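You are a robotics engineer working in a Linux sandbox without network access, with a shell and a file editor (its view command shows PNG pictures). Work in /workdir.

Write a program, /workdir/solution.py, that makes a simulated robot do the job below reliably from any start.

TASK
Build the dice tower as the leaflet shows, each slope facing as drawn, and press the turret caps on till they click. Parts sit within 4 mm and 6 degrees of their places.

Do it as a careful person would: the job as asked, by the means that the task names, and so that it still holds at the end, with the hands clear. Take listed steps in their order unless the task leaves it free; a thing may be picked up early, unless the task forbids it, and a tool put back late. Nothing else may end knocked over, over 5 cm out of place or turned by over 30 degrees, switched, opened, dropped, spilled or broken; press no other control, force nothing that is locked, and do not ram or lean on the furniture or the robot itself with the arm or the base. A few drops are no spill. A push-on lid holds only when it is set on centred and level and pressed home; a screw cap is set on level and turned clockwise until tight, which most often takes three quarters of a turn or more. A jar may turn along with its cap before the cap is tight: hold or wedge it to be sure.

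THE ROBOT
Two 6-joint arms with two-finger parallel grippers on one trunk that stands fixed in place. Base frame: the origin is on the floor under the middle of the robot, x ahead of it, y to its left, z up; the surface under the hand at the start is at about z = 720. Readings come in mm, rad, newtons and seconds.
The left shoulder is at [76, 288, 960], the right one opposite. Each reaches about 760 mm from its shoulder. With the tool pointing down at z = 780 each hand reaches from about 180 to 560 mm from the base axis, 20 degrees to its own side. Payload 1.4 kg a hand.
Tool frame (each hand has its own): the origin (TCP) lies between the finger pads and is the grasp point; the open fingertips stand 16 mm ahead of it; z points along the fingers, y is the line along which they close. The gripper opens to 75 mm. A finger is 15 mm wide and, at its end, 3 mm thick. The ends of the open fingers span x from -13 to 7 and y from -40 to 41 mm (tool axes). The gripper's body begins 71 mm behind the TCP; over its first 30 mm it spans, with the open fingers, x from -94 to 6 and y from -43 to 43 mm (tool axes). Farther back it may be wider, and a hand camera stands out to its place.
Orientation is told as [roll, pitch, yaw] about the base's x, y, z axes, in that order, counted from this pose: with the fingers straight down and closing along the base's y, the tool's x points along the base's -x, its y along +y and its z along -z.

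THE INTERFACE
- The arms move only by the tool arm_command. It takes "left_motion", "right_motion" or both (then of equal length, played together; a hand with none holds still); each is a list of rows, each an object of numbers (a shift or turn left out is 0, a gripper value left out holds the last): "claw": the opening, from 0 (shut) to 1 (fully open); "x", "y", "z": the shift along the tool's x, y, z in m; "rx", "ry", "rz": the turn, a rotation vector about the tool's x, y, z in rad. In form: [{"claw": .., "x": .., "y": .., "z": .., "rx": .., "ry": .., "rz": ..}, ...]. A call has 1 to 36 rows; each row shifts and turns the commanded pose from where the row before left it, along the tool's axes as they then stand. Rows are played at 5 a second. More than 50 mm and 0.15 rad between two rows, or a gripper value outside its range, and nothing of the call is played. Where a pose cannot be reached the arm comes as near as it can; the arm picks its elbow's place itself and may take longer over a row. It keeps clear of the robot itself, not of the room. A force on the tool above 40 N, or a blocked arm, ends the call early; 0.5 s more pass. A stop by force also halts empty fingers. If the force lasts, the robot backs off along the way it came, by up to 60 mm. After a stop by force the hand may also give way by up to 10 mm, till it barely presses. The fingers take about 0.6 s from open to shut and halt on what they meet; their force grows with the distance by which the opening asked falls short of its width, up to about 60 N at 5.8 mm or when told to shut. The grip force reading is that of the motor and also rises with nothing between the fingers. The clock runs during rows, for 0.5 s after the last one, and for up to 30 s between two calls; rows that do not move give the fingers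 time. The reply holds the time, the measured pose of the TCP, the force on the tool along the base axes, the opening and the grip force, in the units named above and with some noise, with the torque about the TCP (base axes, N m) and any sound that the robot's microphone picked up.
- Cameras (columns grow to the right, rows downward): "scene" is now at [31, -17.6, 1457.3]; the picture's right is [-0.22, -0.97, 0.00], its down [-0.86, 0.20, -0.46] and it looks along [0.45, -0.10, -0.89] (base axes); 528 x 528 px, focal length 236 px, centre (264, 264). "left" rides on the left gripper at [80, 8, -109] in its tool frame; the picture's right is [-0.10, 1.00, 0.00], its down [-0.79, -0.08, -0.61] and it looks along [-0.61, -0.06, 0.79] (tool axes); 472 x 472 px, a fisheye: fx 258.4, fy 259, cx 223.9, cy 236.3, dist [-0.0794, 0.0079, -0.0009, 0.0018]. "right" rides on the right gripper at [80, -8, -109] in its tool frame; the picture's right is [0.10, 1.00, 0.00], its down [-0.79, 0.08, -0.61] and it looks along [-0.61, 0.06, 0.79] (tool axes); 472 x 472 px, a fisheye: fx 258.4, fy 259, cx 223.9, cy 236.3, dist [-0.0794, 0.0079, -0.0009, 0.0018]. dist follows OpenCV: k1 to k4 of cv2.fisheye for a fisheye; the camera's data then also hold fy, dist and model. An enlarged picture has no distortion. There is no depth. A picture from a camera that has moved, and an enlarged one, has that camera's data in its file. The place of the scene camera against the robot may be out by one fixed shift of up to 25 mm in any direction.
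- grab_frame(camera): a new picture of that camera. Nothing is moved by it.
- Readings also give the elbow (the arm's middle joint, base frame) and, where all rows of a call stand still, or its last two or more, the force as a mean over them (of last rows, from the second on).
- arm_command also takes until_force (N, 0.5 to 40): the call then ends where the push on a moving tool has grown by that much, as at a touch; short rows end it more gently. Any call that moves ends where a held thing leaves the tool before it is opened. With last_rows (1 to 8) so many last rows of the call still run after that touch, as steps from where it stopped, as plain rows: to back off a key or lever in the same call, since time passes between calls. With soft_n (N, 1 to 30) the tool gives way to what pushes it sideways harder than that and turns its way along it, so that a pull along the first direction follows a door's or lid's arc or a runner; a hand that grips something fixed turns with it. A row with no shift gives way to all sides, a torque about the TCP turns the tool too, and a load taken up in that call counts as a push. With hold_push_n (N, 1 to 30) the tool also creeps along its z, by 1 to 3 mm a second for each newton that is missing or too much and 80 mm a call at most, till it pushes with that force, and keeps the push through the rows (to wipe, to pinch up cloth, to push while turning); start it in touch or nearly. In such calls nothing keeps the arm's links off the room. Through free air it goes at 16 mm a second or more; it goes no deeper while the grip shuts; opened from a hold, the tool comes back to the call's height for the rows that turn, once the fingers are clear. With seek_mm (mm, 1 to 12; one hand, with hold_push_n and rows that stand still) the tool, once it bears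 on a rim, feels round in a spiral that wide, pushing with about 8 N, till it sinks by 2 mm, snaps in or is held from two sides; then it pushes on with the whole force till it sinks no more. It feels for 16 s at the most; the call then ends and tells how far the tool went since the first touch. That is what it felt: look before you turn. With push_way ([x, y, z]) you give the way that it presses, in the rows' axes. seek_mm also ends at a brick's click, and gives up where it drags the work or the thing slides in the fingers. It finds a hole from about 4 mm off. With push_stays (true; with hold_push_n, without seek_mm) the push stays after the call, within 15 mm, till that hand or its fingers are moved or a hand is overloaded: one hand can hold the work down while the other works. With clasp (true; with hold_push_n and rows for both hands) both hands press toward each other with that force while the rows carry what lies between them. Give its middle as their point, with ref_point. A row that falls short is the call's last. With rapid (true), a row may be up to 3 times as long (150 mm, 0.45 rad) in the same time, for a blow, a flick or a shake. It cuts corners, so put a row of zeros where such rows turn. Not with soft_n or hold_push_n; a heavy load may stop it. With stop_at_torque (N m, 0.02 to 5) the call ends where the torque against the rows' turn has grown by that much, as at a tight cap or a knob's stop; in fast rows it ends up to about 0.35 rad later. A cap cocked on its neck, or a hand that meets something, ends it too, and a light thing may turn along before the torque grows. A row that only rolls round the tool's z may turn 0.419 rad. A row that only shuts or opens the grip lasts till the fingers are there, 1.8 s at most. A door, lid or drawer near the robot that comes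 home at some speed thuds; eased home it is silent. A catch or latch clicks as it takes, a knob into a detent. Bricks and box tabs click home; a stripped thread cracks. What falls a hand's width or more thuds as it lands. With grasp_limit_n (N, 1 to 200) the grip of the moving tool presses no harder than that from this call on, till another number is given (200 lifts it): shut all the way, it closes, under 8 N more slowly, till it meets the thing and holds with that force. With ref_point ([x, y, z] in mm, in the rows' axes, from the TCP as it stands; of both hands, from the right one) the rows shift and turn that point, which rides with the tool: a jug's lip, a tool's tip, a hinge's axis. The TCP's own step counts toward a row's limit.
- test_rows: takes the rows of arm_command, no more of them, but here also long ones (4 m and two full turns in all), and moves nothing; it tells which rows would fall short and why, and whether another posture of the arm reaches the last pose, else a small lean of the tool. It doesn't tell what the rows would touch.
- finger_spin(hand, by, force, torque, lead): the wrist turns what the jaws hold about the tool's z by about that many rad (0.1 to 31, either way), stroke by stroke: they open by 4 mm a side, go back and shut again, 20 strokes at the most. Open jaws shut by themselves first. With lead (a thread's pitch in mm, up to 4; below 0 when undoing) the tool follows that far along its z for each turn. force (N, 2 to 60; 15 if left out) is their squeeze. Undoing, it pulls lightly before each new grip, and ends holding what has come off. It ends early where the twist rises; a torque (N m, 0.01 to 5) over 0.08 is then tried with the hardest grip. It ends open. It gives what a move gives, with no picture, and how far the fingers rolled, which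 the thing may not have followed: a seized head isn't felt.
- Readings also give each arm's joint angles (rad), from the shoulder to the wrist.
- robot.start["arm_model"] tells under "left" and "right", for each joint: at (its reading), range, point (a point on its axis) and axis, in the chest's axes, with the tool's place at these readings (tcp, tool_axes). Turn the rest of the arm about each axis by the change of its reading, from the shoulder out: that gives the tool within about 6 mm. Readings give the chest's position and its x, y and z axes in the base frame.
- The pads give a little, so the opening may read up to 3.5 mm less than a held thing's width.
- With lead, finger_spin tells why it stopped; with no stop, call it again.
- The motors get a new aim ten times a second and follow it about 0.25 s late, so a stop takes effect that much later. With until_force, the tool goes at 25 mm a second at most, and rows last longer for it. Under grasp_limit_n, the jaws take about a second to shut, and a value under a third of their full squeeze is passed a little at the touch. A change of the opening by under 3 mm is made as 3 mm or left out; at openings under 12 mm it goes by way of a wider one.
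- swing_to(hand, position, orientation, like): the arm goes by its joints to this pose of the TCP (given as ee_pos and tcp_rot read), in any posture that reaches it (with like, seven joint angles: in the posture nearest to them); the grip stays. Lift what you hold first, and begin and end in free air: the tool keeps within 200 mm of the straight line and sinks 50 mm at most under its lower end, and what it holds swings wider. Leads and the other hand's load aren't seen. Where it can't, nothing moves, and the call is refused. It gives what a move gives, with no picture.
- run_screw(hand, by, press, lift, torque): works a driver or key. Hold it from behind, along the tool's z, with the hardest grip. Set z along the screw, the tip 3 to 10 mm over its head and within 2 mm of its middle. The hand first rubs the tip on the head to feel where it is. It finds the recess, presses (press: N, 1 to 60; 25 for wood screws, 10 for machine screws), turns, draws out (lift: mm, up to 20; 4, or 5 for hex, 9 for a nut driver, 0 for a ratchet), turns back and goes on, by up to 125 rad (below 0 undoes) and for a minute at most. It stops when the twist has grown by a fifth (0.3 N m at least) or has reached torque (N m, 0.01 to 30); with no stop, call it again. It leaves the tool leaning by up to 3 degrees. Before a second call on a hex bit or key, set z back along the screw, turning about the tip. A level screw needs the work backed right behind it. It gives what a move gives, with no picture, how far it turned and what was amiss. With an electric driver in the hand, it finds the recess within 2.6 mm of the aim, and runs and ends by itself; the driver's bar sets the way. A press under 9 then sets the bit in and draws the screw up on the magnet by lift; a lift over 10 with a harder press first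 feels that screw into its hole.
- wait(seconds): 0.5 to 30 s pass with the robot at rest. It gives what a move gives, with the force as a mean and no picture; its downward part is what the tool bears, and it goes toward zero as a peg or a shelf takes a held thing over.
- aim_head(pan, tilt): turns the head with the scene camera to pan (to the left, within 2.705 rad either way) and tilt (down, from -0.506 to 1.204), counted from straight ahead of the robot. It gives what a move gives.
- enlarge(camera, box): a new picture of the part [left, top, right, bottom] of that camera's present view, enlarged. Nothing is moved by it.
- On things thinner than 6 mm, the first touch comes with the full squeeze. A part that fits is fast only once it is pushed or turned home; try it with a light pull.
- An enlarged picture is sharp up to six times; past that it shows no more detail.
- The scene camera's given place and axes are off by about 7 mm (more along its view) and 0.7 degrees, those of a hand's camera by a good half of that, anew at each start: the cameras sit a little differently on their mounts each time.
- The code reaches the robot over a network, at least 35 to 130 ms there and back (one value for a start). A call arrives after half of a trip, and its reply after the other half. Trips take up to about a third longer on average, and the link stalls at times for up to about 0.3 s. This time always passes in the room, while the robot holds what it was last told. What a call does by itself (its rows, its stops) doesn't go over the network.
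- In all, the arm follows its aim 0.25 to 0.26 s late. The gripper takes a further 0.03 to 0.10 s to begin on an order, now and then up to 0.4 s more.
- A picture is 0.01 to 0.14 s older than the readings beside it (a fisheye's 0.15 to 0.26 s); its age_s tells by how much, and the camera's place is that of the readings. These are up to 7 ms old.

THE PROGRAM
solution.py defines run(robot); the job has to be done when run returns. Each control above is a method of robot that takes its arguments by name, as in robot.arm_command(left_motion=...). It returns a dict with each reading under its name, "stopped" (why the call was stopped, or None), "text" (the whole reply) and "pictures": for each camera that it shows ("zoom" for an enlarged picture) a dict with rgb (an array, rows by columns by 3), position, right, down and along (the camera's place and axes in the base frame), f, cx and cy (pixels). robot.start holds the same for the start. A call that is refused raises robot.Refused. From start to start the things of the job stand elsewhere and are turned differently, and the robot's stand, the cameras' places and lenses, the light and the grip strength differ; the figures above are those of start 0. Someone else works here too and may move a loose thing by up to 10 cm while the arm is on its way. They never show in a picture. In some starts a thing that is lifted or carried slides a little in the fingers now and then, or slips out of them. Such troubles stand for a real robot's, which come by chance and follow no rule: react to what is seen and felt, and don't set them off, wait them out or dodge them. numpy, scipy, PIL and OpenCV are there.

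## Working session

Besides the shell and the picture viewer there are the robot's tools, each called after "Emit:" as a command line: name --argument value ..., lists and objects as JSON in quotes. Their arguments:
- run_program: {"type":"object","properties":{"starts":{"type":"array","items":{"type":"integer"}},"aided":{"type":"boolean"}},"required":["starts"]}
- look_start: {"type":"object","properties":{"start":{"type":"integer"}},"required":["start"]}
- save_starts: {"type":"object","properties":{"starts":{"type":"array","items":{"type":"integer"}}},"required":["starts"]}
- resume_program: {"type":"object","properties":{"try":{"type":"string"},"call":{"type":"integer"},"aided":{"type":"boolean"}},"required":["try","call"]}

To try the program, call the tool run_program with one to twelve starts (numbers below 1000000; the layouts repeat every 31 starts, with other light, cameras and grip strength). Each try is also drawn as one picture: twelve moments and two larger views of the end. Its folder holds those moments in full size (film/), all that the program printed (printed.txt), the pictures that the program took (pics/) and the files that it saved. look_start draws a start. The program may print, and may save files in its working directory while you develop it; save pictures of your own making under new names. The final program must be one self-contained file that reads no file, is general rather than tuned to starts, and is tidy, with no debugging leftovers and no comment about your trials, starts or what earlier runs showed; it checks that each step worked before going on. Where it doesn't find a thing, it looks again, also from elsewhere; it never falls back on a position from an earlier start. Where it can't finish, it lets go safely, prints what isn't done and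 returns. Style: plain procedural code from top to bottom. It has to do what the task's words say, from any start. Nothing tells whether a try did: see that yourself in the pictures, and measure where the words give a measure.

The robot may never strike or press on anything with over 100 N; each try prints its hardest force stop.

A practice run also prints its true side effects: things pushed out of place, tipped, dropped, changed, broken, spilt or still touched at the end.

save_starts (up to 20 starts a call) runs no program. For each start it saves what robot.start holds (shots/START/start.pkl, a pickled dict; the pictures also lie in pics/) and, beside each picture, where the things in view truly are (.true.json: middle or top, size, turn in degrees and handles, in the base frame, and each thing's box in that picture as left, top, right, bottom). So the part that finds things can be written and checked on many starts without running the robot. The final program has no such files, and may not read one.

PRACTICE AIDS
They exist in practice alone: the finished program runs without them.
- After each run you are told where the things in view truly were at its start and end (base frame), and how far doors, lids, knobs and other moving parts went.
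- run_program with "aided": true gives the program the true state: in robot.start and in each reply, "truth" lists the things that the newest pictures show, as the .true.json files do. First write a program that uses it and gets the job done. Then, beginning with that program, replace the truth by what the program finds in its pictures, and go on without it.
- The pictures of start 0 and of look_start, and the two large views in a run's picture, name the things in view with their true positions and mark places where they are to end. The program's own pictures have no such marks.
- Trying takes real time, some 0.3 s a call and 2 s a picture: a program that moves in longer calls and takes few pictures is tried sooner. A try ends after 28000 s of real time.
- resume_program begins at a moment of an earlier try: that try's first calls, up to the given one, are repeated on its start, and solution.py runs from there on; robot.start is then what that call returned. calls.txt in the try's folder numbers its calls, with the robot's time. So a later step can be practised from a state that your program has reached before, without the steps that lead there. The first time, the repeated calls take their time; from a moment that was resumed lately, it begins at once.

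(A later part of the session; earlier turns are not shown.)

```bash
cd /workdir; cat src/4_arm.py src/5_room.py src/6_look.py
```

```text
# ---------------------------------------------------------------- the arms

AXES = (Z, Y, Y, Y, X, Z)
LINKS = (shift(20), shift(0, 0, 264), shift(-60, 0, 245), shift(0, 0, 74), shift(), shift(44, 0, 166.3))
LOWEST = np.array([-1.7, -0.9, 0.42, -1.5, -1.5, -2.02])
HIGHEST = np.array([1.7, 2.0, 2.7, 1.5, 1.5, 2.02])
STIFFNESS = np.array([80e3, 80e3, 80e3, 11e3, 11e3, 11e3])
# How far a joint trails its aim when it turns back and when it turns on, and how widely it lands.
TRAIL = np.array([(-5.5, -22, -21, -16, -13, -10), (5.5, 21, 15, 13.5, 13, 10)]) / 1000
SCATTER = np.array([1.7, 3.3, 4.5, 3.7, 2.0, 2.3]) / 1000
# By what share of a row the joints of the wrist lag behind the others.
LAG = np.array([0, 0, 0, 0.6, 0.65, 0.65])
SHOULDER = np.eye(6)[1]
DOWN = np.diag([-1.0, 1.0, -1.0, 1.0])
OPEN, EMPTY = 75.0, 0.4
NEWTONS_PER_MM3 = 1.1e-5


def new_arm(name, side):
    """offsets: true joint angles less those read; mount: the camera in the tool's frame; grip: the held part in it."""
    return Record(name=name, side=side, root=shift(60, 300 * side, 960), offsets=np.zeros(6), trail=TRAIL.copy(),
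                  mount=None, reading=None, aim=None, gap=OPEN, held=None, grip=None)


def other(arm):
    return next(item for item in world.arms if item is not arm)


def arm_frames(arm, joints):
    """The frame at each joint and, last, that of the tool."""
    frames = [np.broadcast_to(arm.root, joints.shape[:-1] + (4, 4))]
    for k, (axis, onward) in enumerate(zip(AXES, LINKS)):
        frames.append(frames[-1] @ turn(axis, joints[..., k]) @ onward)
    return frames


def tool_pose(arm, joints):
    return arm_frames(arm, joints)[-1]


def joints_now(arm):
    return arm.reading + arm.offsets


def hand_pose(arm):
    return tool_pose(arm, joints_now(arm))


def joints_for(arm, pose):
    """The joint angles for poses of the tool; out of range where a pose is too far away."""
    wrist = moved(pose, -LINKS[5][:3, 3]) - arm.root[:3, 3]
    bearing = np.arctan2(wrist[..., 1], wrist[..., 0])
    local = turn(Z, -bearing) @ pose
    lean, pitch = -np.arcsin(local[..., 1, 2].clip(-1, 1)), np.arctan2(local[..., 0, 2], local[..., 2, 2]) % (2 * np.pi)
    rest = turn(X, -lean) @ turn(Y, -pitch) @ local
    x = np.hypot(wrist[..., 0], wrist[..., 1]) - LINKS[0][0, 3] - LINKS[3][2, 3] * np.sin(pitch)
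    z = wrist[..., 2] - LINKS[3][2, 3] * np.cos(pitch)
    upper, fore = LINKS[1][2, 3], length(LINKS[2][:3, 3])
    cosine = (x ** 2 + z ** 2 - upper ** 2 - fore ** 2) / (2 * upper * fore)
    bend = np.arccos(np.clip(cosine, -1, 1))
    shoulder = np.arctan2(x, z) - np.arctan2(fore * np.sin(bend), upper + fore * np.cos(bend))
    elbow = bend - np.arctan2(LINKS[2][0, 3], LINKS[2][2, 3])
    return np.stack([bearing, shoulder, elbow, pitch - shoulder - elbow, lean, np.arctan2(rest[..., 1, 0], rest[..., 0, 0])], -1)


def leeway(arm, joints):
    """How far the joints are from the nearest end of their ranges; below zero where they are out of range."""
    reading = joints - arm.offsets
    return np.minimum(reading - LOWEST, HIGHEST - reading).min(-1)


def joints_near(arm, pose, start):
    """The joint angles for a pose; where it is out of range, those from which the fingers come nearest to it."""
    joints, low, high = joints_for(arm, pose), LOWEST + arm.offsets, HIGHEST + arm.offsets
    if leeway(arm, joints) >= 0:
        return joints
    return least_squares(lambda joints: to_step(inverse(pose) @ tool_pose(arm, joints)) * (1, 1, 1, 60, 60, 60),
                         np.clip(start, low + 0.001, high - 0.001), bounds=(low, high), max_nfev=40).x


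def jacobian(arm, joints, point):
    """How a point that rides with the tool, given in the tool's frame, shifts and turns with each joint."""
    *frames, tool = arm_frames(arm, joints)
    axes = np.stack([frame[..., :3, axis] for frame, axis in zip(frames, AXES)], -2)
    levers = moved(tool, point)[..., None, :] - np.stack([frame[..., :3, 3] for frame in frames], -2)
    return np.swapaxes(np.concatenate([np.cross(axes, levers), axes], -1), -1, -2)


def strain(arm, joints, force, point):
    """How far the joints have to be aimed beyond where they are, to push with a force at a point of the tool."""
    return force @ jacobian(arm, joints, point)[..., :3, :] / STIFFNESS


def load_strain(arm, joints):
    if arm.held is None:
        return np.zeros_like(joints)
    shape = KINDS[arm.held.kind].model
    return strain(arm, joints, NEWTONS_PER_MM3 * shape.volume * UP, moved(arm.grip, shape.balance))


def read_pose(reply, arm):
    roll, pitch, yaw = reply[arm.name + "_tcp_rot"]
    return shift(*reply[arm.name + "_ee_pos"]) @ turn(Z, yaw) @ turn(Y, pitch) @ turn(X, roll) @ DOWN


def note(reply):
    """Takes over the readings of a reply."""
    world.clicks += any(sound in (reply.get("heard") or "") for sound in ("snap", "click"))
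    for arm in world.arms:
        arm.reading, arm.gap = joints_for(arm, read_pose(reply, arm)), reply[arm.name + "_finger_gap"]
        if arm.held is not None:
            arm.held.pose = hand_pose(arm) @ arm.grip
    return reply


def aim_afresh(arm):
    """Aims the arm at where it is, so that its aim is known."""
    aim = arm.reading + arm.trail.mean(0) + load_strain(arm, joints_now(arm))
    pose = tool_pose(arm, aim)
    angles = Rotation.from_matrix((pose @ DOWN)[:3, :3]).as_euler("xyz")
    try:
        note(world.robot.swing_to(hand=arm.name, position=pose[:3, 3].tolist(), orientation=angles.tolist()))
        arm.aim = aim
    except world.robot.Refused:
        arm.aim = arm.reading


def send(arm, aims, gap=None):
    """Plays joint aims as rows. Raises Trouble if the robot stops or falls short on the way."""
    rows, pose = [], tool_pose(arm, arm.aim)
    for aim in aims:
        step = to_step(inverse(pose) @ tool_pose(arm, aim))
        count = int(max(length(step[:3]) / 45, length(step[3:]) / 0.135)) + 1
        for after in tool_pose(arm, np.linspace(arm.aim, aim, count + 1)[1:]):
            step = to_step(inverse(pose) @ after) / (1000, 1000, 1000, 1, 1, 1)
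            rows.append(dict(zip(("x", "y", "z", "rx", "ry", "rz"), step.tolist())))
            pose = after
        arm.aim = aim
    if gap is not None:
        rows[0]["claw"] = float(np.clip(gap / OPEN, 0, 1))
    for first in range(0, len(rows), 36):
        try:
            reply = note(world.robot.arm_command(**{arm.name + "_motion": rows[first:first + 36]}))
            stopped = reply["stopped"] or "out of reach" * ("out of reach" in reply["text"])
        except world.robot.Refused as refusal:
            stopped = f"refused: {refusal}"
        if stopped:
            aim_afresh(arm)
            raise Trouble(f"the {arm.name} arm did not get there ({stopped})")


def follow(arm, path, beyond=0.0, free=True):
    """Goes through joint angles, one a row. Each joint is aimed ahead by what it trails, and slackened at the end.

    beyond is a further strain, for pushing. A move through free air also teaches how far the joints trail.
    """
    points = np.vstack([joints_now(arm), path])
    ways = np.sign(np.diff(points, axis=0)) * (np.ptp(points, axis=0) > 0.001)
    aims = points[1:] - arm.offsets + load_strain(arm, points[1:]) + arm.trail.mean(0) + beyond
    ahead = aims + ways * (arm.trail[1] - arm.trail[0]) / 2
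    ahead[:-1] += LAG * np.diff(ahead, axis=0)
    send(arm, np.clip([*ahead, *[ahead[-1]] * 3, aims[-1]], LOWEST - 0.025, HIGHEST + 0.025))
    if free:
        miss = points[-1] - joints_now(arm)
        if np.abs(miss).max() > 0.12:
            aim_afresh(arm)
            raise Trouble(f"something holds the {arm.name} arm back")
        lesson = 0.35 * np.clip(miss, -0.012, 0.012) * (ways[-1] == np.array([[-1], [1]]))
        arm.trail = np.clip(arm.trail + lesson, TRAIL - 0.016, TRAIL + 0.016)


def eased(count):
    """Shares of a way, in so many rows, that start and end slowly."""
    return (1 - np.cos(np.pi * np.arange(1, count + 1) / count)) / 2


def swing(arm, start, goal):
    """The rows of a straight way in the joints."""
    poses = tool_pose(arm, np.linspace(start, goal, 9))
    steps = np.array([to_step(step) for step in inverse(poses[:-1]) @ poses[1:]])
    count = int(max(length(steps[:, :3]).sum() / 28, length(steps[:, 3:]).sum() / 0.09)) + 2
    return start + eased(count)[:, None] * (goal - start)


def line(arm, goal, pace):
    """The rows of a straight way of the tool to a pose, with about so many mm in each."""
    start = hand_pose(arm)
    step = to_step(inverse(start) @ goal)
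    count = int(max(length(step[:3]) / pace, length(step[3:]) / 0.08)) + 1
    rows = [joints_now(arm)]
    for share in eased(count):
        rows.append(joints_near(arm, start @ from_step(step * share), rows[-1]))
    return rows[1:]


def glide(arm, goal, pace=14.0, **options):
    follow(arm, line(arm, goal, pace), **options)


def set_fingers(arm, gap):
    send(arm, [arm.aim] * 4, gap)


JOINT_SETS = [np.flatnonzero(used) for used in product((0, 1), repeat=6)][1:]


def error_from(arm, goal, point, weights):
    """The weighted shift and turn that would bring a point of the tool to where it is with the tool at a goal."""
    pose = hand_pose(arm)
    return weights @ np.r_[moved(goal, point) - moved(pose, point), to_step(goal @ inverse(pose))[3:]]


def line_up(arm, goal, point, weights, within):
    """Nudges the tool to a pose till the weighted error of a point of it is within bounds; tells that error.

    A joint that is moved lands a little off and the others stay put, so each nudge moves as few as will do.
    """
    errors = []
    for attempt in range(12):
        joints, error = joints_now(arm), error_from(arm, goal, point, weights)
        errors.append(error)
        stuck = attempt > 3 and length(np.ptp(errors[-4:], axis=0)) < 0.2 * length(error)
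        if length(error) < within * (1 + attempt / 12) or stuck:
            break
        effect, options = weights @ jacobian(arm, joints, point), []
        for used in JOINT_SETS:
            change = np.zeros(6)
            change[used] = np.linalg.lstsq(effect[:, used], error, rcond=None)[0]
            left, spread = length(error - effect @ change), effect[:, used] * (SCATTER[used] + 0.03 * np.abs(change[used]))
            if left < 0.75 * length(error) and leeway(arm, joints + change) > min(leeway(arm, joints) - 0.001, 0.04):
                options.append((left ** 2 + 0.6 * (spread ** 2).sum(), joints + change))
        if not options:
            break
        follow(arm, [min(options, key=lambda item: item[0])[1]])
    return length(error_from(arm, goal, point, weights))


# ---------------------------------------------------------------- keeping clear

MARGIN = 28.0
LEVERS = np.array([500, 500, 420, 300, 240, 140])
FINGER = KINDS["finger_b"].model
FINGER_POINTS = np.vstack([FINGER.edges[::2], FINGER.spots[:90], FINGER.corners])
HAND_BALLS = np.array([(x, y, -86, 17) for x in np.linspace(-83, -7, 6) for y in np.linspace(-33, 33, 5)]
                      + [(-84, y, -68, 12) for y in np.linspace(-33, 33, 5)]
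                      + [(-44, 0, z, 37) for z in range(-125, -200, -24)]
                      + [(x, 0, -137, 17) for x in (0, 22, 44, 66)] + [(92, y, -125, 20) for y in (-9, 9)], float)
WRIST_BALLS = np.array([(-58, 0, 0, 44), (-82, 0, 0, 44), (-25, 0, -50, 36)], float)
FOREARM_BALLS = np.array([(0, 0, z, 48) for z in range(-250, 1, 50)], float)
HAND_OUTLINE = np.array([(x, 0, z, 1.0) for x, z in ((5.6, 16), (-5.3, 16), (-16.6, 4), (-97, -55), (102, -113))])
HEEL = np.array([(-95, y, -57) for y in (-45, 0, 45)], float)


def finger_things(pose, gap):
    return [new_thing(kind, pose @ shift(0, side * gap / 2)) for kind, side in (("finger_a", -1), ("finger_b", 1))]


def arm_things(arm, joints=None):
    frames = arm_frames(arm, joints_now(arm) if joints is None else joints)
    return finger_things(frames[6], arm.gap) + [new_thing("hand", frames[6]), new_thing("wrist", frames[4])] + [
        new_thing("limb", frames[k] @ shift(0, 0, -250)) for k in (2, 3)]


def obstacles(arm):
    return [thing for thing in world.things if thing is not arm.held] + arm_things(other(arm))


def hand_balls(gap):
    """Balls that stand for the hand, as rows of place and radius in the tool's frame."""
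    finger = np.c_[FINGER_POINTS + (0, gap / 2, 0), np.zeros(len(FINGER_POINTS))]
    return np.vstack([finger, finger * (1, -1, 1, 1), HAND_BALLS])


def distances(points, things, limit):
    """How far the points are from the nearest of the things, up to a limit."""
    least = np.full(points.shape[:-1], float(limit))
    for thing in things:
        shape, berth = KINDS[thing.kind].model, KINDS[thing.kind].berth
        middle = moved(thing.pose, shape.middle)
        close = np.einsum("...i,...i->...", points - middle, points - middle) < (shape.radius + berth + limit) ** 2
        if close.any():
            least[close] = np.minimum(least[close], box_distances(points[close], thing.pose, shape.boxes) - berth)
    return least


def clearance(arm, joints, gap, things, carried=None, floor=True):
    """For each row of joint angles, how far the arm and what it carries stay from the things and the table."""
    frames, balls = arm_frames(arm, joints), hand_balls(gap)
    if carried is not None:
        shape = KINDS[carried.kind].model
        outside = moved(arm.grip, np.vstack([shape.spots[:120], shape.edges[::len(shape.edges) // 100 + 1]]))
        balls = np.vstack([balls, np.c_[outside, np.zeros(len(outside))]])
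    groups = (frames[6], balls), (frames[4], WRIST_BALLS), (frames[3], FOREARM_BALLS)
    points = np.concatenate([moved(frame, some[:, :3]) for frame, some in groups], -2)
    radii = np.concatenate([some[:, 3] for _, some in groups])
    room = points[..., 2] - ground(points, 6) + (1.5 if floor else 50)
    for some, limit in ((radii == 0, MARGIN + 5), (radii > 0, 110)):
        room[:, some] = np.minimum(room[:, some], distances(points[:, some], things, limit))
    camera = moved(inverse(frames[1]) @ frames[6], HAND_BALLS[-2:, :3])
    from_upper_arm = length(camera - camera.clip(0, LINKS[1][:3, 3])).min(-1) - 62
    return np.minimum((room - radii).min(-1), from_upper_arm)


def span(a, b):
    return length((a - b) * LEVERS)


def route(arm, goal):
    """Joint angles to go through, so that the arm comes to the goal by a short way with room to spare."""
    start, things = joints_now(arm), obstacles(arm)
    at_ends = clearance(arm, np.array([start, goal]), arm.gap, things, arm.held) - 2

    def free(a, b):
        steps = np.linspace(a, b, int(span(a, b) / 18) + 2)
        wanted = np.minimum(np.minimum(at_ends[0] + 0.1 * span(steps, start), at_ends[1] + 0.1 * span(steps, goal)), MARGIN)
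        return all((clearance(arm, steps[k::4], arm.gap, things, arm.held) >= wanted[k::4]).all()
                   for k in (2, 0, 1, 3) if k < len(steps))

    if free(start, goal):
        return [goal]
    trees, ways = [[(0.0, [start])], [(0.0, [goal])]], []
    for attempt in range(600):
        if len(ways) * attempt > 200:
            break
        share = np.clip(world.dice.uniform(-0.3, 1.3), 0, 1)
        via = start + share * (goal - start) + (world.dice.normal(size=6) * 30 - (0, 45, 20, 0, 0, 0)) * (1.5 + attempt / 40) / LEVERS
        via = np.clip(via, LOWEST + arm.offsets + 0.03, HIGHEST + arm.offsets - 0.03)
        if clearance(arm, via[None], arm.gap, things, arm.held)[0] < min(MARGIN, at_ends.min() + 5):
            continue
        reached = []
        for tree in trees:
            ranked = sorted(tree, key=lambda node: 0.6 * node[0] + span(node[1][-1], via))[:3]
            for cost, path in ranked:
                if free(path[-1], via):
                    tree.append((cost + span(path[-1], via) + 60, path + [via]))
                    reached.append(tree[-1])
                    break
        if len(reached) == 2:
            ways.append((reached[0][0] + reached[1][0], reached[0][1][1:-1] + reached[1][1][::-1]))
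    if not ways:
        raise Trouble(f"no free way for the {arm.name} arm")
    return min(ways, key=lambda way: way[0])[1]


def travel(arm, goal):
    stops = [joints_now(arm), *route(arm, goal)]
    follow(arm, np.vstack([swing(arm, a, b) for a, b in zip(stops, stops[1:])]))


def travel_to(arm, pose):
    """Travels to a pose of the tool, or to one close by."""
    goal = joints_near(arm, pose, joints_now(arm))
    if length(to_step(inverse(pose) @ tool_pose(arm, goal)) * (1, 1, 1, 60, 60, 60)) > 12:
        raise Trouble(f"the {arm.name} arm cannot reach so far")
    travel(arm, goal)


def park(arm):
    """Takes the arm out to its own side, where it hides nothing from the head."""
    rest = np.array([0.9 * arm.side, 0.3, 1.4, 1.3, 0, 0])
    if span(joints_now(arm), rest) > 60:
        travel(arm, rest)


def viewpoints(arm, point, nearest, farthest, things, room):
    """Joint angles that bring the point before the hand's camera with room around the arm, and the camera's places."""
    count, dice = 1200, world.dice
    toward = np.arctan2(*(point - arm.root[:3, 3])[1::-1])
    sight = turn(Z, toward + dice.uniform(-1.3, 1.3, count)) @ turn(Y, dice.uniform(-1.35, -0.1, count)) @ DOWN
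    eyes = point - dice.uniform(nearest, farthest, (count, 1)) * sight[:, :3, 2]
    poses = sight @ turn(Z, dice.uniform(-0.8, 0.8, count)) @ turn(Y, 0.25)
    poses[:, :3, 3] = eyes - poses[:, :3, :3] @ arm.mount[:3, 3]
    joints = joints_for(arm, poses)
    i = np.flatnonzero(leeway(arm, joints) > 0.12)[:220]
    i = i[clearance(arm, joints[i], arm.gap, things) > min(room, MARGIN)]
    i = i[(distances(moved(poses[i], HAND_BALLS[:, :3]), things, room + 40) - HAND_BALLS[:, 3]).min(-1) > room]
    return joints[i], eyes[i]


def share_in_sight(eyes, points, things):
    """For each eye, the share of the points that none of the things hide."""
    pairs = np.repeat(eyes, len(points), 0), np.tile(points, (len(eyes), 1))
    clear = np.ones(len(pairs[0]), bool)
    for thing in things:
        clear[clear] = ~hidden(KINDS[thing.kind].model.solids, *(moved(inverse(thing.pose), ends[clear]) for ends in pairs))
    return clear.reshape(len(eyes), len(points)).mean(1)


# ---------------------------------------------------------------- taking pictures

def enlarged(camera, pose, points, radius):
    """An enlarged picture of what lies within a radius of some points, from a camera at this pose."""
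    lens, local = world.lenses[camera], moved(inverse(pose), np.atleast_2d(points))
    angles = np.arctan2(length(local[:, :2]), local[:, 2])
    spread = angles * np.polyval([*lens["dist"][::-1], 1], angles ** 2) if "dist" in lens else np.tan(angles)
    places = (lens["cx"], lens["cy"]) + lens["f"] * spread[:, None] * unit(local[:, :2])
    margins, size = lens["f"] * radius / length(local)[:, None], len(lens["rgb"])
    low, high = (places - margins).min(0), (places + margins).max(0)
    half = int(np.clip((high - low).max() / 2, size / 12, size / 3))
    left, top = np.clip((low + high) / 2, half, size - half).astype(int) - half
    box = [int(left), int(top), int(left) + 2 * half, int(top) + 2 * half]
    return world.robot.enlarge(camera=camera, box=box)["pictures"]["zoom"]


def hand_view(arm, points, radius, mm=0.0, degrees=0.0):
    pose = hand_pose(arm) @ arm.mount
    return as_view(enlarged(arm.name, pose, points, radius), hinge(pose, np.atleast_2d(points).mean(0), mm, degrees))


def head_view(point, radius, mm=0.0, degrees=0.0):
    return as_view(enlarged("scene", world.head, point, radius), hinge(world.head, point, mm, degrees))


def overview():
    """The whole table in one picture, put together from six enlarged ones."""
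    places = [np.array([x, y, TABLE + 20]) for x in (330, 640) for y in (400, 0, -400)]
    tiles = [enlarged("scene", world.head, place, 0.31 * length(place - world.head[:3, 3])) for place in places]
    corners = np.array([(-tile["cx"], -tile["cy"]) for tile in tiles])
    first = corners.min(0)
    width, height = (corners.max(0) - first + len(tiles[0]["rgb"])).astype(int)
    rgb = np.zeros((height, width, 3), np.uint8)
    for tile, corner in zip(tiles, corners):
        scale = tiles[0]["f"] / tile["f"]
        place = np.c_[np.eye(2) * scale, (corner + 0.5) * scale - 0.5 - first]
        cv2.warpAffine(tile["rgb"], place, (int(width), int(height)), rgb, cv2.INTER_CUBIC, cv2.BORDER_TRANSPARENT)
    return as_view(dict(rgb=rgb, f=tiles[0]["f"], cx=-first[0], cy=-first[1]), [link(world.head)])


# ---------------------------------------------------------------- calibration

def find_mount(arm):
    """Finds where the camera sits on the hand, from its picture of the open fingers."""
    pose = hand_pose(arm)
    picture = enlarged(arm.name, pose @ arm.mount, moved(pose, (0, 0, -15)), 75)
    view = as_view(picture, [link(arm.mount, (3, 3, 7), 0.3)])
    fingers = as_screens(finger_things(np.eye(4), arm.gap))
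    search([view], fingers, view.chain[0], count=6000)
    fit([view], fingers, reaches=(3, 3, 2, 2))
    arm.mount = chained(view.chain)


def sight_base(arm, base, doubt):
    """The joint readings and the base's pose before the hand's camera, or None if it doesn't show well."""
    middle = moved(base.pose, (50, 0, 30))
    view = hand_view(arm, middle, 170)
    screens = as_screens([thing for thing in world.things if thing is not base] + finger_things(hand_pose(arm), arm.gap))
    part = body(KINDS["base"].model, hinge(base.pose, middle, 5 * doubt, doubt))
    search([view], [part], part.chain[0], screens, 9000)
    fit([view], [part], screens, (5, 4, 3, 3, 2, 2))
    return (arm, arm.reading, inverse(chained(view.chain)) @ chained(part.chain)) if part.agree > 0.55 else None


def calibrate(sightings, base, mounts):
    """Finds the joint offsets, camera mounts and place of the base that explain the sightings best."""
    first, about = base.pose, shift(50, 0, 30)
    doubts = np.r_[np.tile([*[0.025] * 6, 0.7, 0.7, 1.2, 0.007, 0.007, 0.007], 2), 25, 25, 0.03]

    def misfit(scaled):
        values = scaled * doubts
        for arm, mount, own in zip(world.arms, mounts, values[:24].reshape(2, 12)):
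            arm.offsets, arm.mount = own[:6], mount @ from_step(own[6:])
        base.pose = shift(*first[:2, 3] + values[24:26], TABLE) @ turn(Z, heading(first) + values[26])
        errors = [to_step(inverse(base.pose @ about) @ tool_pose(arm, reading + arm.offsets) @ arm.mount @ seen @ about)
                  for arm, reading, seen in sightings]
        return np.r_[(np.array(errors) / (0.7, 0.7, 0.7, 0.003, 0.003, 0.003)).ravel(), scaled]

    if np.abs(misfit(least_squares(misfit, np.zeros(len(doubts)), loss="soft_l1", f_scale=2.0).x)).max() > 18:
        raise Trouble("the sightings of the base do not agree")


def calibrate_arms(base):
    """Looks at the base from several postures of each arm, and learns from that where the hands truly are."""
    for arm in world.arms:
        find_mount(arm)
    mounts, sightings = [arm.mount for arm in world.arms], []
    for arm in world.arms:
        postures, _ = viewpoints(arm, moved(base.pose, (50, 0, 30)), 280, 420, obstacles(arm), 45)
        apart, seen = span(postures, joints_now(arm)).max() - span(postures, joints_now(arm)), 0
        for _ in range(10):
            posture = postures[apart.argmax()]
            apart = span(postures, posture) if not seen else np.minimum(apart, span(postures, posture))
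            travel(arm, posture)
            sighting = sight_base(arm, base, 3 if not seen else 1.5)
            if sighting:
                sightings.append(sighting)
                calibrate(sightings, base, mounts)
                seen += 1
            if seen == 6:
                break
        park(arm)
        if seen < 3:
            raise Trouble(f"the {arm.name} hand's camera does not find the base")


def calibrate_head(view, base, rack, base_as_seen):
    """Shifts the head's camera so that it sees the base where the hands have found it."""
    correction = shift(*base.pose[:2, 3], 0) @ turn(Z, heading(base.pose) - heading(base_as_seen)) @ shift(
        *-base_as_seen[:2, 3], TABLE - base_as_seen[2, 3])
    view.chain, rough = hinge(correction @ world.head, base.pose[:3, 3], 5, 0.8), correction @ rack.pose
    bodies = [body(KINDS["base"].model, [link(base.pose)]),
              body(KINDS["full_rack"].model, [link(shift(*rough[:2, 3], TABLE) @ turn(Z, heading(rough)), (8, 8, 0), (0, 0, 1.5))])]
    search([view], bodies[:1], view.chain[0])
    search([view], bodies[1:], bodies[1].chain[0])
    fit([view], bodies)
    if min(item.agree for item in bodies) < 0.45:
        raise Trouble("the head does not see the base and the rack where they were")
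    world.head, rack.pose = chained(view.chain), chained(bodies[1].chain)
    view.chain = [link(world.head)]
```

```bash
cd /workdir; cat src/3_find.py src/8_track.py
```

```text
# ---------------------------------------------------------------- finding things on the table

# Redness, yellowness and log brightness of each paint, and how far the first two may stray.
PAINTS = dict(brown=(0.15, 0.10, -0.6, 0.05), felt=(-0.17, 0.18, -0.8, 0.05), dowel=(0.05, 0.10, 0.5, 0.04),
              green=(-0.28, 0.29, -0.6, 0.08), pale=(0.02, 0.05, 0.3, 0.045), orange=(0.32, 0.18, -0.2, 0.06),
              wood=(0.22, 0.15, -0.6, 0.07), brick=(0.08, 0.13, 0.25, 0.04), red=(0.45, 0.06, -0.6, 0.07),
              glass=(-0.05, 0.02, 0.05, 0.05), grey=(-0.01, 0.01, -0.15, 0.035), yellow=(0.14, 0.30, -0.2, 0.06),
              blue=(-0.09, -0.24, -0.2, 0.09), table=(-0.01, 0.02, 0.0, 0.03), board=(0.09, 0.13, 0.3, 0.04),
              paper=(0.0, 0.01, 0.7, 0.03))
PAINT_NUMBER = {name: k for k, name in enumerate(PAINTS)}
UNSEEN = ("leaflet", "mast", "trunk", "clutter")


def paint_likeness():
    """For each paint, how like it every one of 32 x 32 x 32 colours is."""
    r, g, b = (np.indices((32, 32, 32)).reshape(3, -1) * 8 + 9) / 94
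    total = r + g + b
    return np.array([np.exp(-0.5 * (((r - g) / total - red) ** 2 + ((g - b) / total - yellow) ** 2) / stray ** 2
                            - 0.5 * ((np.log(total / 3) - bright) / 0.9) ** 2)
                     for red, yellow, bright, stray in PAINTS.values()], np.float32)


LIKENESS = paint_likeness()


def colour_numbers(rgb):
    levels = rgb.astype(np.uint16) >> 3
    return levels[..., 0] << 10 | levels[..., 1] << 5 | levels[..., 2]


def likeness(view, points, paints):
    """How like the given paints the picture is where it shows these points of the room."""
    u = np.round(pixels(view, moved(inverse(chained(view.chain)), points))).astype(int).clip(0, view.size - 1)
    return LIKENESS[paints, colour_numbers(view.rgb[u[..., 1], u[..., 0]])]


def paint_numbers(names):
    return np.array([PAINT_NUMBER[name] for name in names], int)


def colour_match(views, thing, screens):
    """How well the faces of a fitted body have the colours that they should, from 0 to 1."""
    shape, pose, found = thing.model, chained(thing.chain), []
    for view in views:
        eye = moved(inverse(pose), chained(view.chain)[:3, 3])
        i = np.flatnonzero((unit(eye - shape.spots[:900]) * shape.normals[:900]).sum(1) > 0.15)
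        i = in_sight(view, thing, shape.spots, i, [thing, *screens])
        found += list(likeness(view, moved(pose, shape.spots[i]), paint_numbers(shape.paints[i])))
    return np.mean(np.minimum(np.array(found) * 2, 1)) if found else 0.0


def map_table(view):
    """Notes the outlines of the table and of the boards on it, and where the leaflet stands."""
    grid = np.stack(np.meshgrid(np.arange(170, 900, 4), np.arange(-700, 700, 4), [TABLE + 4], indexing="ij"), -1)[:, :, 0]
    u = np.round(pixels(view, moved(inverse(chained(view.chain)), grid))).astype(int).clip(0, view.size - 1)
    bright = view.rgb[u[..., 1], u[..., 0]].mean(-1)
    grey, wooden = (likeness(view, grid, PAINT_NUMBER[name]) for name in ("table", "board"))
    bright /= np.median(bright[grey > 0.3])

    def patches(mask, least):
        mask = cv2.morphologyEx(mask.astype(np.uint8), cv2.MORPH_OPEN, np.ones((3, 3), np.uint8))
        _, labels, stats, _ = cv2.connectedComponentsWithStats(mask, connectivity=4)
        return [grid[labels == k][:, :2].astype(np.float32) for k in np.flatnonzero(stats[:, 4] > least) if k]

    world.table = cv2.convexHull(np.vstack(patches((grey > 0.1) & (bright > 0.68) & (bright < 1.4), 800)))
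    world.boards = [moved(rack.pose, list(product((-40, 240), (-120, 120), [0])))[:, :2] for rack in all_of("rack")]
    if world.boards:
        wooden_top = (wooden > 0.3) & (depth_inside(world.table, grid) > 0) & (depth_inside(world.boards[0], grid) < -90)
        world.boards += [cv2.boxPoints(cv2.minAreaRect(patch)) for patch in patches(wooden_top, 800)]
    paper = patches((bright > 1.4) & (likeness(view, grid, PAINT_NUMBER["paper"]) > 0.1) & (grid[..., 0] > 560), 300)
    if paper:
        rim = cv2.convexHull(np.vstack(paper))[:, 0]
        sides = np.roll(rim, -1, 0) - rim
        k = sides[:, 1].argmin()
        pose = shift(*rim[k], TABLE) @ turn(Z, np.arctan2(sides[k, 0], -sides[k, 1]))
        local = moved(inverse(pose), np.c_[np.vstack(paper), np.zeros(sum(map(len, paper)))])
        foot = local[local[:, 0] < 30, 1]
        pose = pose @ shift(0, (foot.min() + foot.max()) / 2)
        world.things = [thing for thing in world.things if thing.kind != "leaflet"] + [new_thing("leaflet", pose)]


def new_thing(kind, pose):
    """step and seat: the step that has built a part in, and where it sits on the base; rise: how far it has to be
    lifted to be free; racked: whether it stands in the rack; sure: whether its pose is known well enough to take it;
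    home: where it was last taken from; failures: the arm's number and the tool's pose for each grasp that has led to trouble."""
    return Record(kind=kind, pose=pose, step=None, seat=None, rise=KINDS[kind].rise, racked=False, sure=True, home=pose,
                  failures=[])


def all_of(kind):
    return [thing for thing in world.things if thing.kind == kind]


def depth_inside(polygon, points):
    """How far inside a convex outline the points are; outside it is below zero."""
    sides = ConvexHull(polygon.reshape(-1, 2)).equations
    return -(points[..., :2] @ sides[:, :2].T + sides[:, 2]).max(-1)


def ground(points, inset=0):
    """The height of the table or board under the points, with the boards taken as smaller by an inset."""
    on_board = np.zeros(np.shape(points)[:-1], bool)
    for board in world.boards:
        on_board |= depth_inside(board, points) > inset
    return TABLE + BOARD * on_board


def resting(kind, rest):
    """The pose of a part that rests in this way with its middle over the origin. A rest's height leaves a gap under it."""
    shape = KINDS[kind].model
    x, y, _ = moved(rest, shape.middle)
    return shift(-x, -y, rest[2, 3] - moved(rest, shape.corners)[:, 2].min()) @ rest


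def scan(view, kind, rest, places, step, screens):
    """Tries a resting part at each place with every heading; gives the best score and pose for each place."""
    shape, camera, lying = KINDS[kind].model, chained(view.chain), resting(kind, rest)
    folds = KINDS[kind].folds if abs(rest[2, 2]) > 0.99 else 1
    count = int(np.ceil(6 * length(moved(lying, shape.corners)[:, :2]).max() / step / folds))
    poses = turn(Z, np.arange(count) * 2 * np.pi / folds / count) @ lying
    centre = places.mean(0)
    eyes = moved(inverse(shift(*centre) @ poses), camera[:3, 3])

    def template(points, facing, most):
        order = np.random.default_rng(0).permutation(len(points))
        i = order[np.argsort(~facing[:, order], axis=1, kind="stable")[:, :most]]
        room = moved(poses, points[i]) + centre
        clear = np.take_along_axis(facing, i, 1).ravel() & ~hidden(shape.solids, eyes.repeat(i.shape[1], 0), points[i].reshape(-1, 3))
        for screen in screens:
            into = inverse(chained(screen.chain))
            clear &= ~hidden(screen.model.solids, moved(into, camera[:3, 3]), moved(into, room.reshape(-1, 3)))
        clear = clear.reshape(i.shape)
        return i, moved(inverse(camera), room).astype(np.float32), (clear / np.maximum(clear.sum(1, keepdims=True), most / 3))

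    def lookup(points, offsets):
        p = points[None] + offsets[:, None, None]
        scale = np.float32(view.f) / p[..., 2]
        return [(p[..., k] * scale + np.float32(view.centre[k] + 0.5)).astype(np.int32).clip(0, view.size[k] - 1) for k in (1, 0)]

    i, edges, edge_share = template(shape.edges, facing_edges(shape, eyes), 110)
    way = pixels(view, edges + shape.along[i] @ np.swapaxes(poses[:, :3, :3], 1, 2) @ camera[:3, :3]) - pixels(view, edges)
    direction = direction_number(way[..., ::-1] * (-1, 1))
    facing = (unit(eyes[:, None] - shape.spots[:300]) * shape.normals[:300]).sum(-1) > 0.15
    j, spots, spot_share = template(shape.spots[:300], facing, 40)
    paints, worth = paint_numbers(shape.paints[:300])[j], edge_worth(0.45 * step * view.f / length(camera[:3, 3] - centre))
    scores = []
    for offsets in np.array_split(((places - centre) @ camera[:3, :3]).astype(np.float32), len(places) * count // 3000 + 1):
        row, column = lookup(edges, offsets)
        lines = (worth[edge_distances(view)[direction, row, column]] * edge_share).sum(-1)
        row, column = lookup(spots, offsets)
        colours = (np.minimum(2 * LIKENESS[paints, colour_numbers(view.rgb[row, column])], 1) * spot_share).sum(-1)
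        scores.append(lines * (0.15 + colours))
    scores = np.vstack(scores)
    return scores.max(1), poses[scores.argmax(1)]


def candidates(view, kind, rest, places, step, screens, most):
    """The best separate poses for a resting part among those places that show its paint nearby."""
    shape, lying = KINDS[kind].model, resting(kind, rest)
    spots = moved(spins(4) @ lying, shape.spots[shape.paints == KINDS[kind].paint][:10]).reshape(-1, 3)
    places = places[(likeness(view, places[:, None] + spots, PAINT_NUMBER[KINDS[kind].paint]) > 0.3).mean(1) > 0.2]
    cells, found = np.floor(places[:, :2] / 130), []
    for cell in np.unique(cells, axis=0):
        some = places[(cells == cell).all(1)]
        scores, poses = scan(view, kind, rest, some, step, screens)
        found += [(scores[k], shift(*some[k]) @ poses[k], some[k]) for k in np.argsort(-scores)[:60]]
    best = []
    for score, pose, place in sorted(found, key=lambda item: -item[0]):
        if len(best) < most and all(length(place - other) > 2.2 * step for _, _, other in best):
            best.append((score, pose, place))
    return [(score, pose) for score, pose, _ in best]


def untwisted(kind, pose, before):
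    """The turn of a round part about its own axis cannot be seen, so it is left as it was before."""
    return pose @ turn(Z, -to_step(inverse(before) @ pose)[5]) if KINDS[kind].folds > 4 else pose


def refine(views, kind, pose, mm, degrees, screens=(), axes=np.eye(4)):
    """Fits one part near a pose; gives the fitted pose, and how well its edges and its colours agree, from 0 to 1."""
    shape = KINDS[kind].model
    part = body(shape, hinge(pose, moved(pose, shape.middle), mm, degrees, axes))
    search(views, [part], part.chain[0], screens)
    fit(views, [part], screens, (4, 3, 2, 2))
    return untwisted(kind, chained(part.chain), pose), part.agree * min(part.count / 25, 1), colour_match(views, part, screens)


def near(kind, a, b, mm, degrees):
    """Whether two poses of a part are within so many mm and degrees, counting turns that look the same as none."""
    middle = KINDS[kind].model.middle
    angle = min(length(to_step(inverse(a @ spin) @ b)[3:]) for spin in spins(KINDS[kind].folds))
    if KINDS[kind].folds > 4:
        angle = np.arccos(min(a[:3, 2] @ b[:3, 2], 1))
    return length(moved(a, middle) - moved(b, middle)) < mm and np.degrees(angle) < degrees


def overlap(kind, pose, things):
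    """The share of a part that would lie within one of the things."""
    spots = moved(pose, KINDS[kind].model.spots[:150])
    return max([np.mean(box_distances(spots, thing.pose, KINDS[thing.kind].model.boxes) < 1.5) for thing in things], default=0)


def box_distances(points, pose, boxes):
    local = moved(inverse(pose), points)[..., None, :]
    beyond = np.maximum(boxes[:, 0] - local, local - boxes[:, 1])
    return (length(np.maximum(beyond, 0)) + np.minimum(beyond.max(-1), 0)).min(-1)


def as_screens(things):
    return [body(KINDS[thing.kind].model, [link(thing.pose)]) for thing in things if thing.kind not in UNSEEN]


def identify(views, kind, pose, mm, degrees, screens=(), colour_share=0.6, trust=0.0):
    """Like refine, but also tries the part turned in the ways that look much the same; gives a pose and its quality.

    Another turn has to be better by trust than the given one; with a trust of 1, none is tried.
    """
    fits = [refine(views, kind, pose, mm, degrees, screens)]
    fits += [refine(views, kind, fits[0][0] @ flip, 1.5, 1.5, screens) for flip in KINDS[kind].lookalikes if trust < 1]
    for (turned, edges, _), flip in zip(fits[1:], KINDS[kind].lookalikes):
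        if edges > fits[0][1]:
            fits[0] = max(fits[0], refine(views, kind, turned @ flip, 1.5, 1.5, screens), key=lambda item: item[1])
    fits = [(pose, edges * (1 - colour_share + colour_share * colours)) for pose, edges, colours in fits]
    return max(fits, key=lambda item: item[1] + 0.06 * (item[0][2, 2] > 0.9) + trust * (item is fits[0]))


def levelled(kind, pose, most=0.22):
    """The pose turned about the part's middle so that it lies as it would at rest, or None if that takes a wider turn."""
    if KINDS[kind].folds > 4:
        ups = [np.r_[unit(pose[2, :2]) * length(rest[2, :2]), rest[2, 2]] for rest in KINDS[kind].rests]
    else:
        ups = [(rest @ spin)[2, :3] for rest in KINDS[kind].rests for spin in spins(KINDS[kind].folds)]
    up = pose[:3, :3] @ max(ups, key=lambda up: up @ pose[2, :3])
    middle, axis = moved(pose, KINDS[kind].model.middle), np.cross(up, UP)
    righting = from_step(np.r_[0, 0, 0, unit(axis) * np.arcsin(min(length(axis), 1))])
    return shift(*middle) @ righting @ shift(*-middle) @ pose if up[2] > np.cos(most) else None


def settled(kind, pose, mm=10):
    """The pose at which a part rests on the table or on a board, if one is within so many mm of the given pose."""
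    level = levelled(kind, pose, min(mm / KINDS[kind].model.radius, 0.22))
    if level is None:
        return pose
    if KINDS[kind].folds > 4:
        level = level @ turn(Z, np.arctan2(level[2, 1], level[2, 0]))
    corners = moved(level, KINDS[kind].model.corners)
    drop = corners[:, 2].min() - ground(corners.mean(0))
    return shift(0, 0, -drop) @ level if abs(drop) < mm else pose


def find_parts(view, kind, wanted, rests, known, unsure=2.0, good=0.55):
    """Looks over the whole table for so many parts of a kind, besides the things that are known."""
    step = np.clip(KINDS[kind].model.radius / 14, 4, 9)
    places = np.stack(np.meshgrid(np.arange(160, 810, step), np.arange(-680, 680, step), [0.0]), -1).reshape(-1, 3)
    places[:, 2] = ground(places)
    local = moved(inverse(chained(view.chain)), places)
    pictured = (np.abs(pixels(view, local) / view.size - 0.5) < 0.5).all(1) & (local[:, 2] > 2 * KINDS[kind].model.radius)
    places = places[pictured & (depth_inside(world.table, places) > -15)]
    for leaflet in all_of("leaflet"):
        places = places[box_distances(places + UP, leaflet.pose, KINDS["leaflet"].model.boxes) > 0]
    screens, found = as_screens(known), []
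    tried = [item for rest in rests for item in candidates(view, kind, rest, places, step, screens, 3 * wanted + 2)]
    tried.sort(key=lambda item: -item[0])
    fitted = [identify([view], kind, pose, (0.55 * step, 0.55 * step, unsure), 3, screens)
              for score, pose in tried[:4 * wanted + min(2 * len(rests), 24)] if score > 0.5 * tried[0][0]]
    for pose, quality in sorted(fitted, key=lambda item: -item[1]):
        mirage = any(thing.kind == kind and near(kind, thing.pose, pose, 12, 12) for thing in world.mirages)
        if len(found) < wanted and quality > good and not mirage and overlap(kind, pose, known + found) < 0.25:
            found.append(new_thing(kind, pose))
    return found


def take_stock(view, rack):
    """Notes the parts that stand in the rack, and tells the panels apart by their colours."""
    for kind, place in STOCK:
        part, others = new_thing(kind, rack.pose @ place), [new_thing(k, rack.pose @ p) for k, p in STOCK if p is not place]
        if kind in PANELS:
            part.kind = max(PANELS, key=lambda panel: colour_match(
                [view], body(KINDS[panel].model, [link(part.pose)]), as_screens(others)))
        part.racked = True
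        world.things.append(part)


# ---------------------------------------------------------------- keeping track of the parts

def the_base():
    return all_of("base")[0]


def built_in():
    return [thing for thing in world.things if thing.step]


def open_steps():
    return [step for step in STEPS if all(part.step is not step for part in built_in())]


def loose_parts():
    return [thing for thing in world.things
            if thing.kind in HOLDS and thing.kind != "base" and not thing.step and not holder_of(thing)]


def set_pose(part, pose):
    part.pose = pose
    if part.kind == "base":
        for thing in built_in():
            thing.pose = pose @ thing.seat


def middle_of(part):
    return moved(part.pose, KINDS[part.kind].model.middle)


def marks_on(part):
    edges = KINDS[part.kind].model.edges
    return moved(part.pose, edges[::len(edges) // 40 + 1])


def things_besides(*parts):
    things = world.things + [thing for arm in world.arms for thing in arm_things(arm)]
    return [thing for thing in things if thing not in parts]


def screens_besides(*parts):
    return as_screens(things_besides(*parts))


def find_again(view, part, mm, degrees, good=0.55, trust=0.035):
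    """Looks for a part near where it was, also as lying level, then a little farther off; tells whether it is there."""
    screens, level = screens_besides(part), None if part.racked else levelled(part.kind, part.pose)
    for scale in (1, 3):
        starts = [(part.pose, scale * degrees, 0)] + [(level, (0.6, 0.6, scale * degrees), 0.06)] * (level is not None)
        fits = [(*identify([view], part.kind, pose, np.multiply(scale, mm), doubt, screens, 0.25, 1 if part.racked else trust),
                 bonus) for pose, doubt, bonus in starts]
        pose, quality, _ = max(fits, key=lambda item: item[1] + item[2])
        if quality > good:
            set_pose(part, pose)
            return True
    return False


def find_anew(view, part):
    """Looks all over a picture for a loose part, which may lie in any way; tells whether it is there."""
    if part.racked or part.kind == "base":
        return False
    found = find_parts(view, part.kind, 1, KINDS[part.kind].rests, things_besides(part), good=0.62)
    part.pose = found[0].pose if found else part.pose
    return bool(found)


def look_at_part(arm, part, mm, degrees, trust=1.0):
    view = hand_view(arm, moved(part.pose, KINDS[part.kind].model.corners), 6 + 3 * np.max(mm))
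    return (find_again(view, part, mm, degrees, 0.62, trust) or find_anew(view, part)
            or find_again(view, part, mm, degrees, 0.55, trust))


def watch(arm, part, marks, first_eye, postures=()):
    """Brings a hand to where its camera sees the marks on a part best, and from another side than a first eye does.

    postures: those that the other arm will take, of which the first is in the picture. Tells if there is such a place.
    """
    point, working = marks.mean(0), [arm_things(other(arm), joints) for joints in postures]
    options, eyes = viewpoints(arm, point, 190, 380, sum(working, obstacles(arm)), 50)
    if len(options):
        screens = [thing for thing in sum(working[:1], world.things) if thing is not part and thing.kind not in UNSEEN]
        worth = (share_in_sight(eyes, marks, screens) + 0.5 * length(np.cross(unit(eyes - point), unit(first_eye - point)))
                 - length(eyes - point) / 900 - span(options, joints_now(arm)) / 6000)
        travel(arm, options[worth.argmax()])
    return len(options) > 0


def look_closely(part):
    """Checks with a hand's camera a part whose pose is in doubt: it may lie nearer to the head or farther from it."""
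    point, eye = middle_of(part), world.head[:3, 3]
    for arm in sorted(world.arms, key=lambda arm: length(point - arm.root[:3, 3])):
        park(other(arm))
        if watch(arm, part, marks_on(part), eye):
            view, screens = hand_view(arm, point, KINDS[part.kind].model.radius + 45), screens_besides(part)
            poses = [shift(*unit(eye - point) * nearer) @ part.pose for nearer in (0, 14, -14, 28, -28)]
            poses += [part.pose] if find_anew(view, part) else []
            fits = [identify([view], part.kind, pose, 4, 5, screens, 0.25, 0.035) for pose in poses]
            pose, quality = max(fits, key=lambda item: item[1] + 0.06 * (levelled(part.kind, item[0]) is not None))
            if quality > 0.55:
                part.pose, part.sure = pose, True
                return
    world.things.remove(part)
    world.mirages.append(part)
    raise Trouble(f"the {part.kind} is not where it seemed to be")


def search_for(view, kind, rests, good=0.55):
    """Looks for the parts of a kind that are not accounted for, resting in one of the given ways."""
    missing = sum(step.kind == kind for step in STEPS) - len(all_of(kind))
    for part in find_parts(view, kind, missing, rests, world.things, good=good) if missing > 0 else []:
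        part.pose, part.sure = settled(kind, part.pose), False
        world.things.append(part)
        find_again(view, part, (3, 3, 0.5), 2)


def search_table(view):
    for kind in ("crown", "chute", "ramp", "cap", "post", "fence", "gate", "wall", "window"):
        upright, *others = KINDS[kind].rests
        for rests in ([upright, *others],) if kind == "cap" else ([upright], others):
            search_for(view, kind, rests)


def hunt(kind):
    """Looks for a lost part that may lean or lie on something: with the head, then with the hands' cameras."""
    rests, known = KINDS[kind].rests, len(all_of(kind))
    rests = [lifted(rest, height) for rest in rests for height in (0, 12, 25)] + [
        turn(axis, angle) @ rest for rest in rests for axis in (X, Y) for angle in (-0.7, -0.3, 0.3, 0.7)]
    for arm in world.arms:
        park(arm)
    search_for(overview(), kind, rests, 0.5)
    for (x, y), arm in product(((480, 80), (330, 330), (560, 330), (260, 30)), world.arms):
        if len(all_of(kind)) > known:
            return
        park(other(arm))
        point = np.array([x, y * arm.side, TABLE])
        postures, eyes = viewpoints(arm, point, 300, 420, obstacles(arm), 50)
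        if len(postures):
            travel(arm, postures[(unit(eyes - point)[:, 2] + world.dice.uniform(0, 0.3, len(eyes))).argmax()])
            search_for(hand_view(arm, point, 230), kind, rests, 0.5)
    if len(all_of(kind)) == known:
        world.mirages = []
        raise Trouble(f"a {kind} is missing")


def find_tower(view):
    """Looks over the whole table for the base with all that has been built on it."""
    base, parts = the_base(), built_in()
    pieces = [solid(moved(part.seat, piece.points), piece.paint) for part in parts for piece in KINDS[part.kind].model.solids]
    KINDS["tower"] = kind_of(model(base_pieces() + pieces, 4.0), "brown")
    found = find_parts(view, "tower", 1, [UPRIGHT], all_of("rack") + all_of("leaflet"), 4)
    if not found:
        raise Trouble("the base is not to be seen")
    set_pose(base, found[0].pose)


def survey():
    """With the arms out of the way, checks where everything is and looks for what has gone astray."""
    for arm in world.arms:
        park(arm)
    view = overview()
    if not holder_of(the_base()) and not find_again(view, the_base(), (3, 3, 1), 1):
        find_tower(view)
    for part in loose_parts():
        before, screens = part.pose, [thing for thing in world.things if thing is not part and thing.kind not in UNSEEN]
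        if find_again(view, part, (3, 3, 1.5), 2.5, 0.5):
            if near(part.kind, before, part.pose, 7, 6):
                part.pose = before
            else:
                part.sure = part.racked = False
        elif (part.failures or not part.racked) and share_in_sight(world.head[None, :3, 3], marks_on(part), screens)[0] > 0.6:
            world.things.remove(part)
    search_table(view)


def first_survey(tilt):
    """Finds the base and the rack, calibrates the arms and the cameras on them, and finds the loose parts."""
    for arm in world.arms:
        park(arm)
    world.things = all_of("mast") + all_of("trunk")
    world.robot.aim_head(pan=0.0, tilt=tilt)
    note(world.robot.wait(seconds=0.5))
    world.head = camera_pose(world.robot.grab_frame(camera="scene")["pictures"]["scene"])
    view = overview()
    map_table(view)
    found = [part for kind in ("base", "full_rack") for part in find_parts(view, kind, 1, [UPRIGHT], world.things, 12)]
    if len(found) < 2:
        raise Trouble("the base and the rack are not to be seen")
    base, rack = found
    base_as_seen, clutter = base.pose, new_thing("clutter", shift(0, 0, TABLE))
    world.things += [base, rack, clutter]
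    calibrate_arms(base)
    view = overview()
    calibrate_head(view, base, rack, base_as_seen)
    world.things.remove(clutter)
    rack.kind = "rack"
    map_table(view)
    take_stock(view, rack)
    search_table(view)
    for part in loose_parts():
        part.sure = True


def get_bearings():
    for tilt in (1.0, 0.92, 1.08, 1.0):
        try:
            return first_survey(tilt)
        except (Trouble, ValueError) as trouble:
            print(f"Trying again: {trouble}.")
    raise Trouble("the parts are not to be seen")
```

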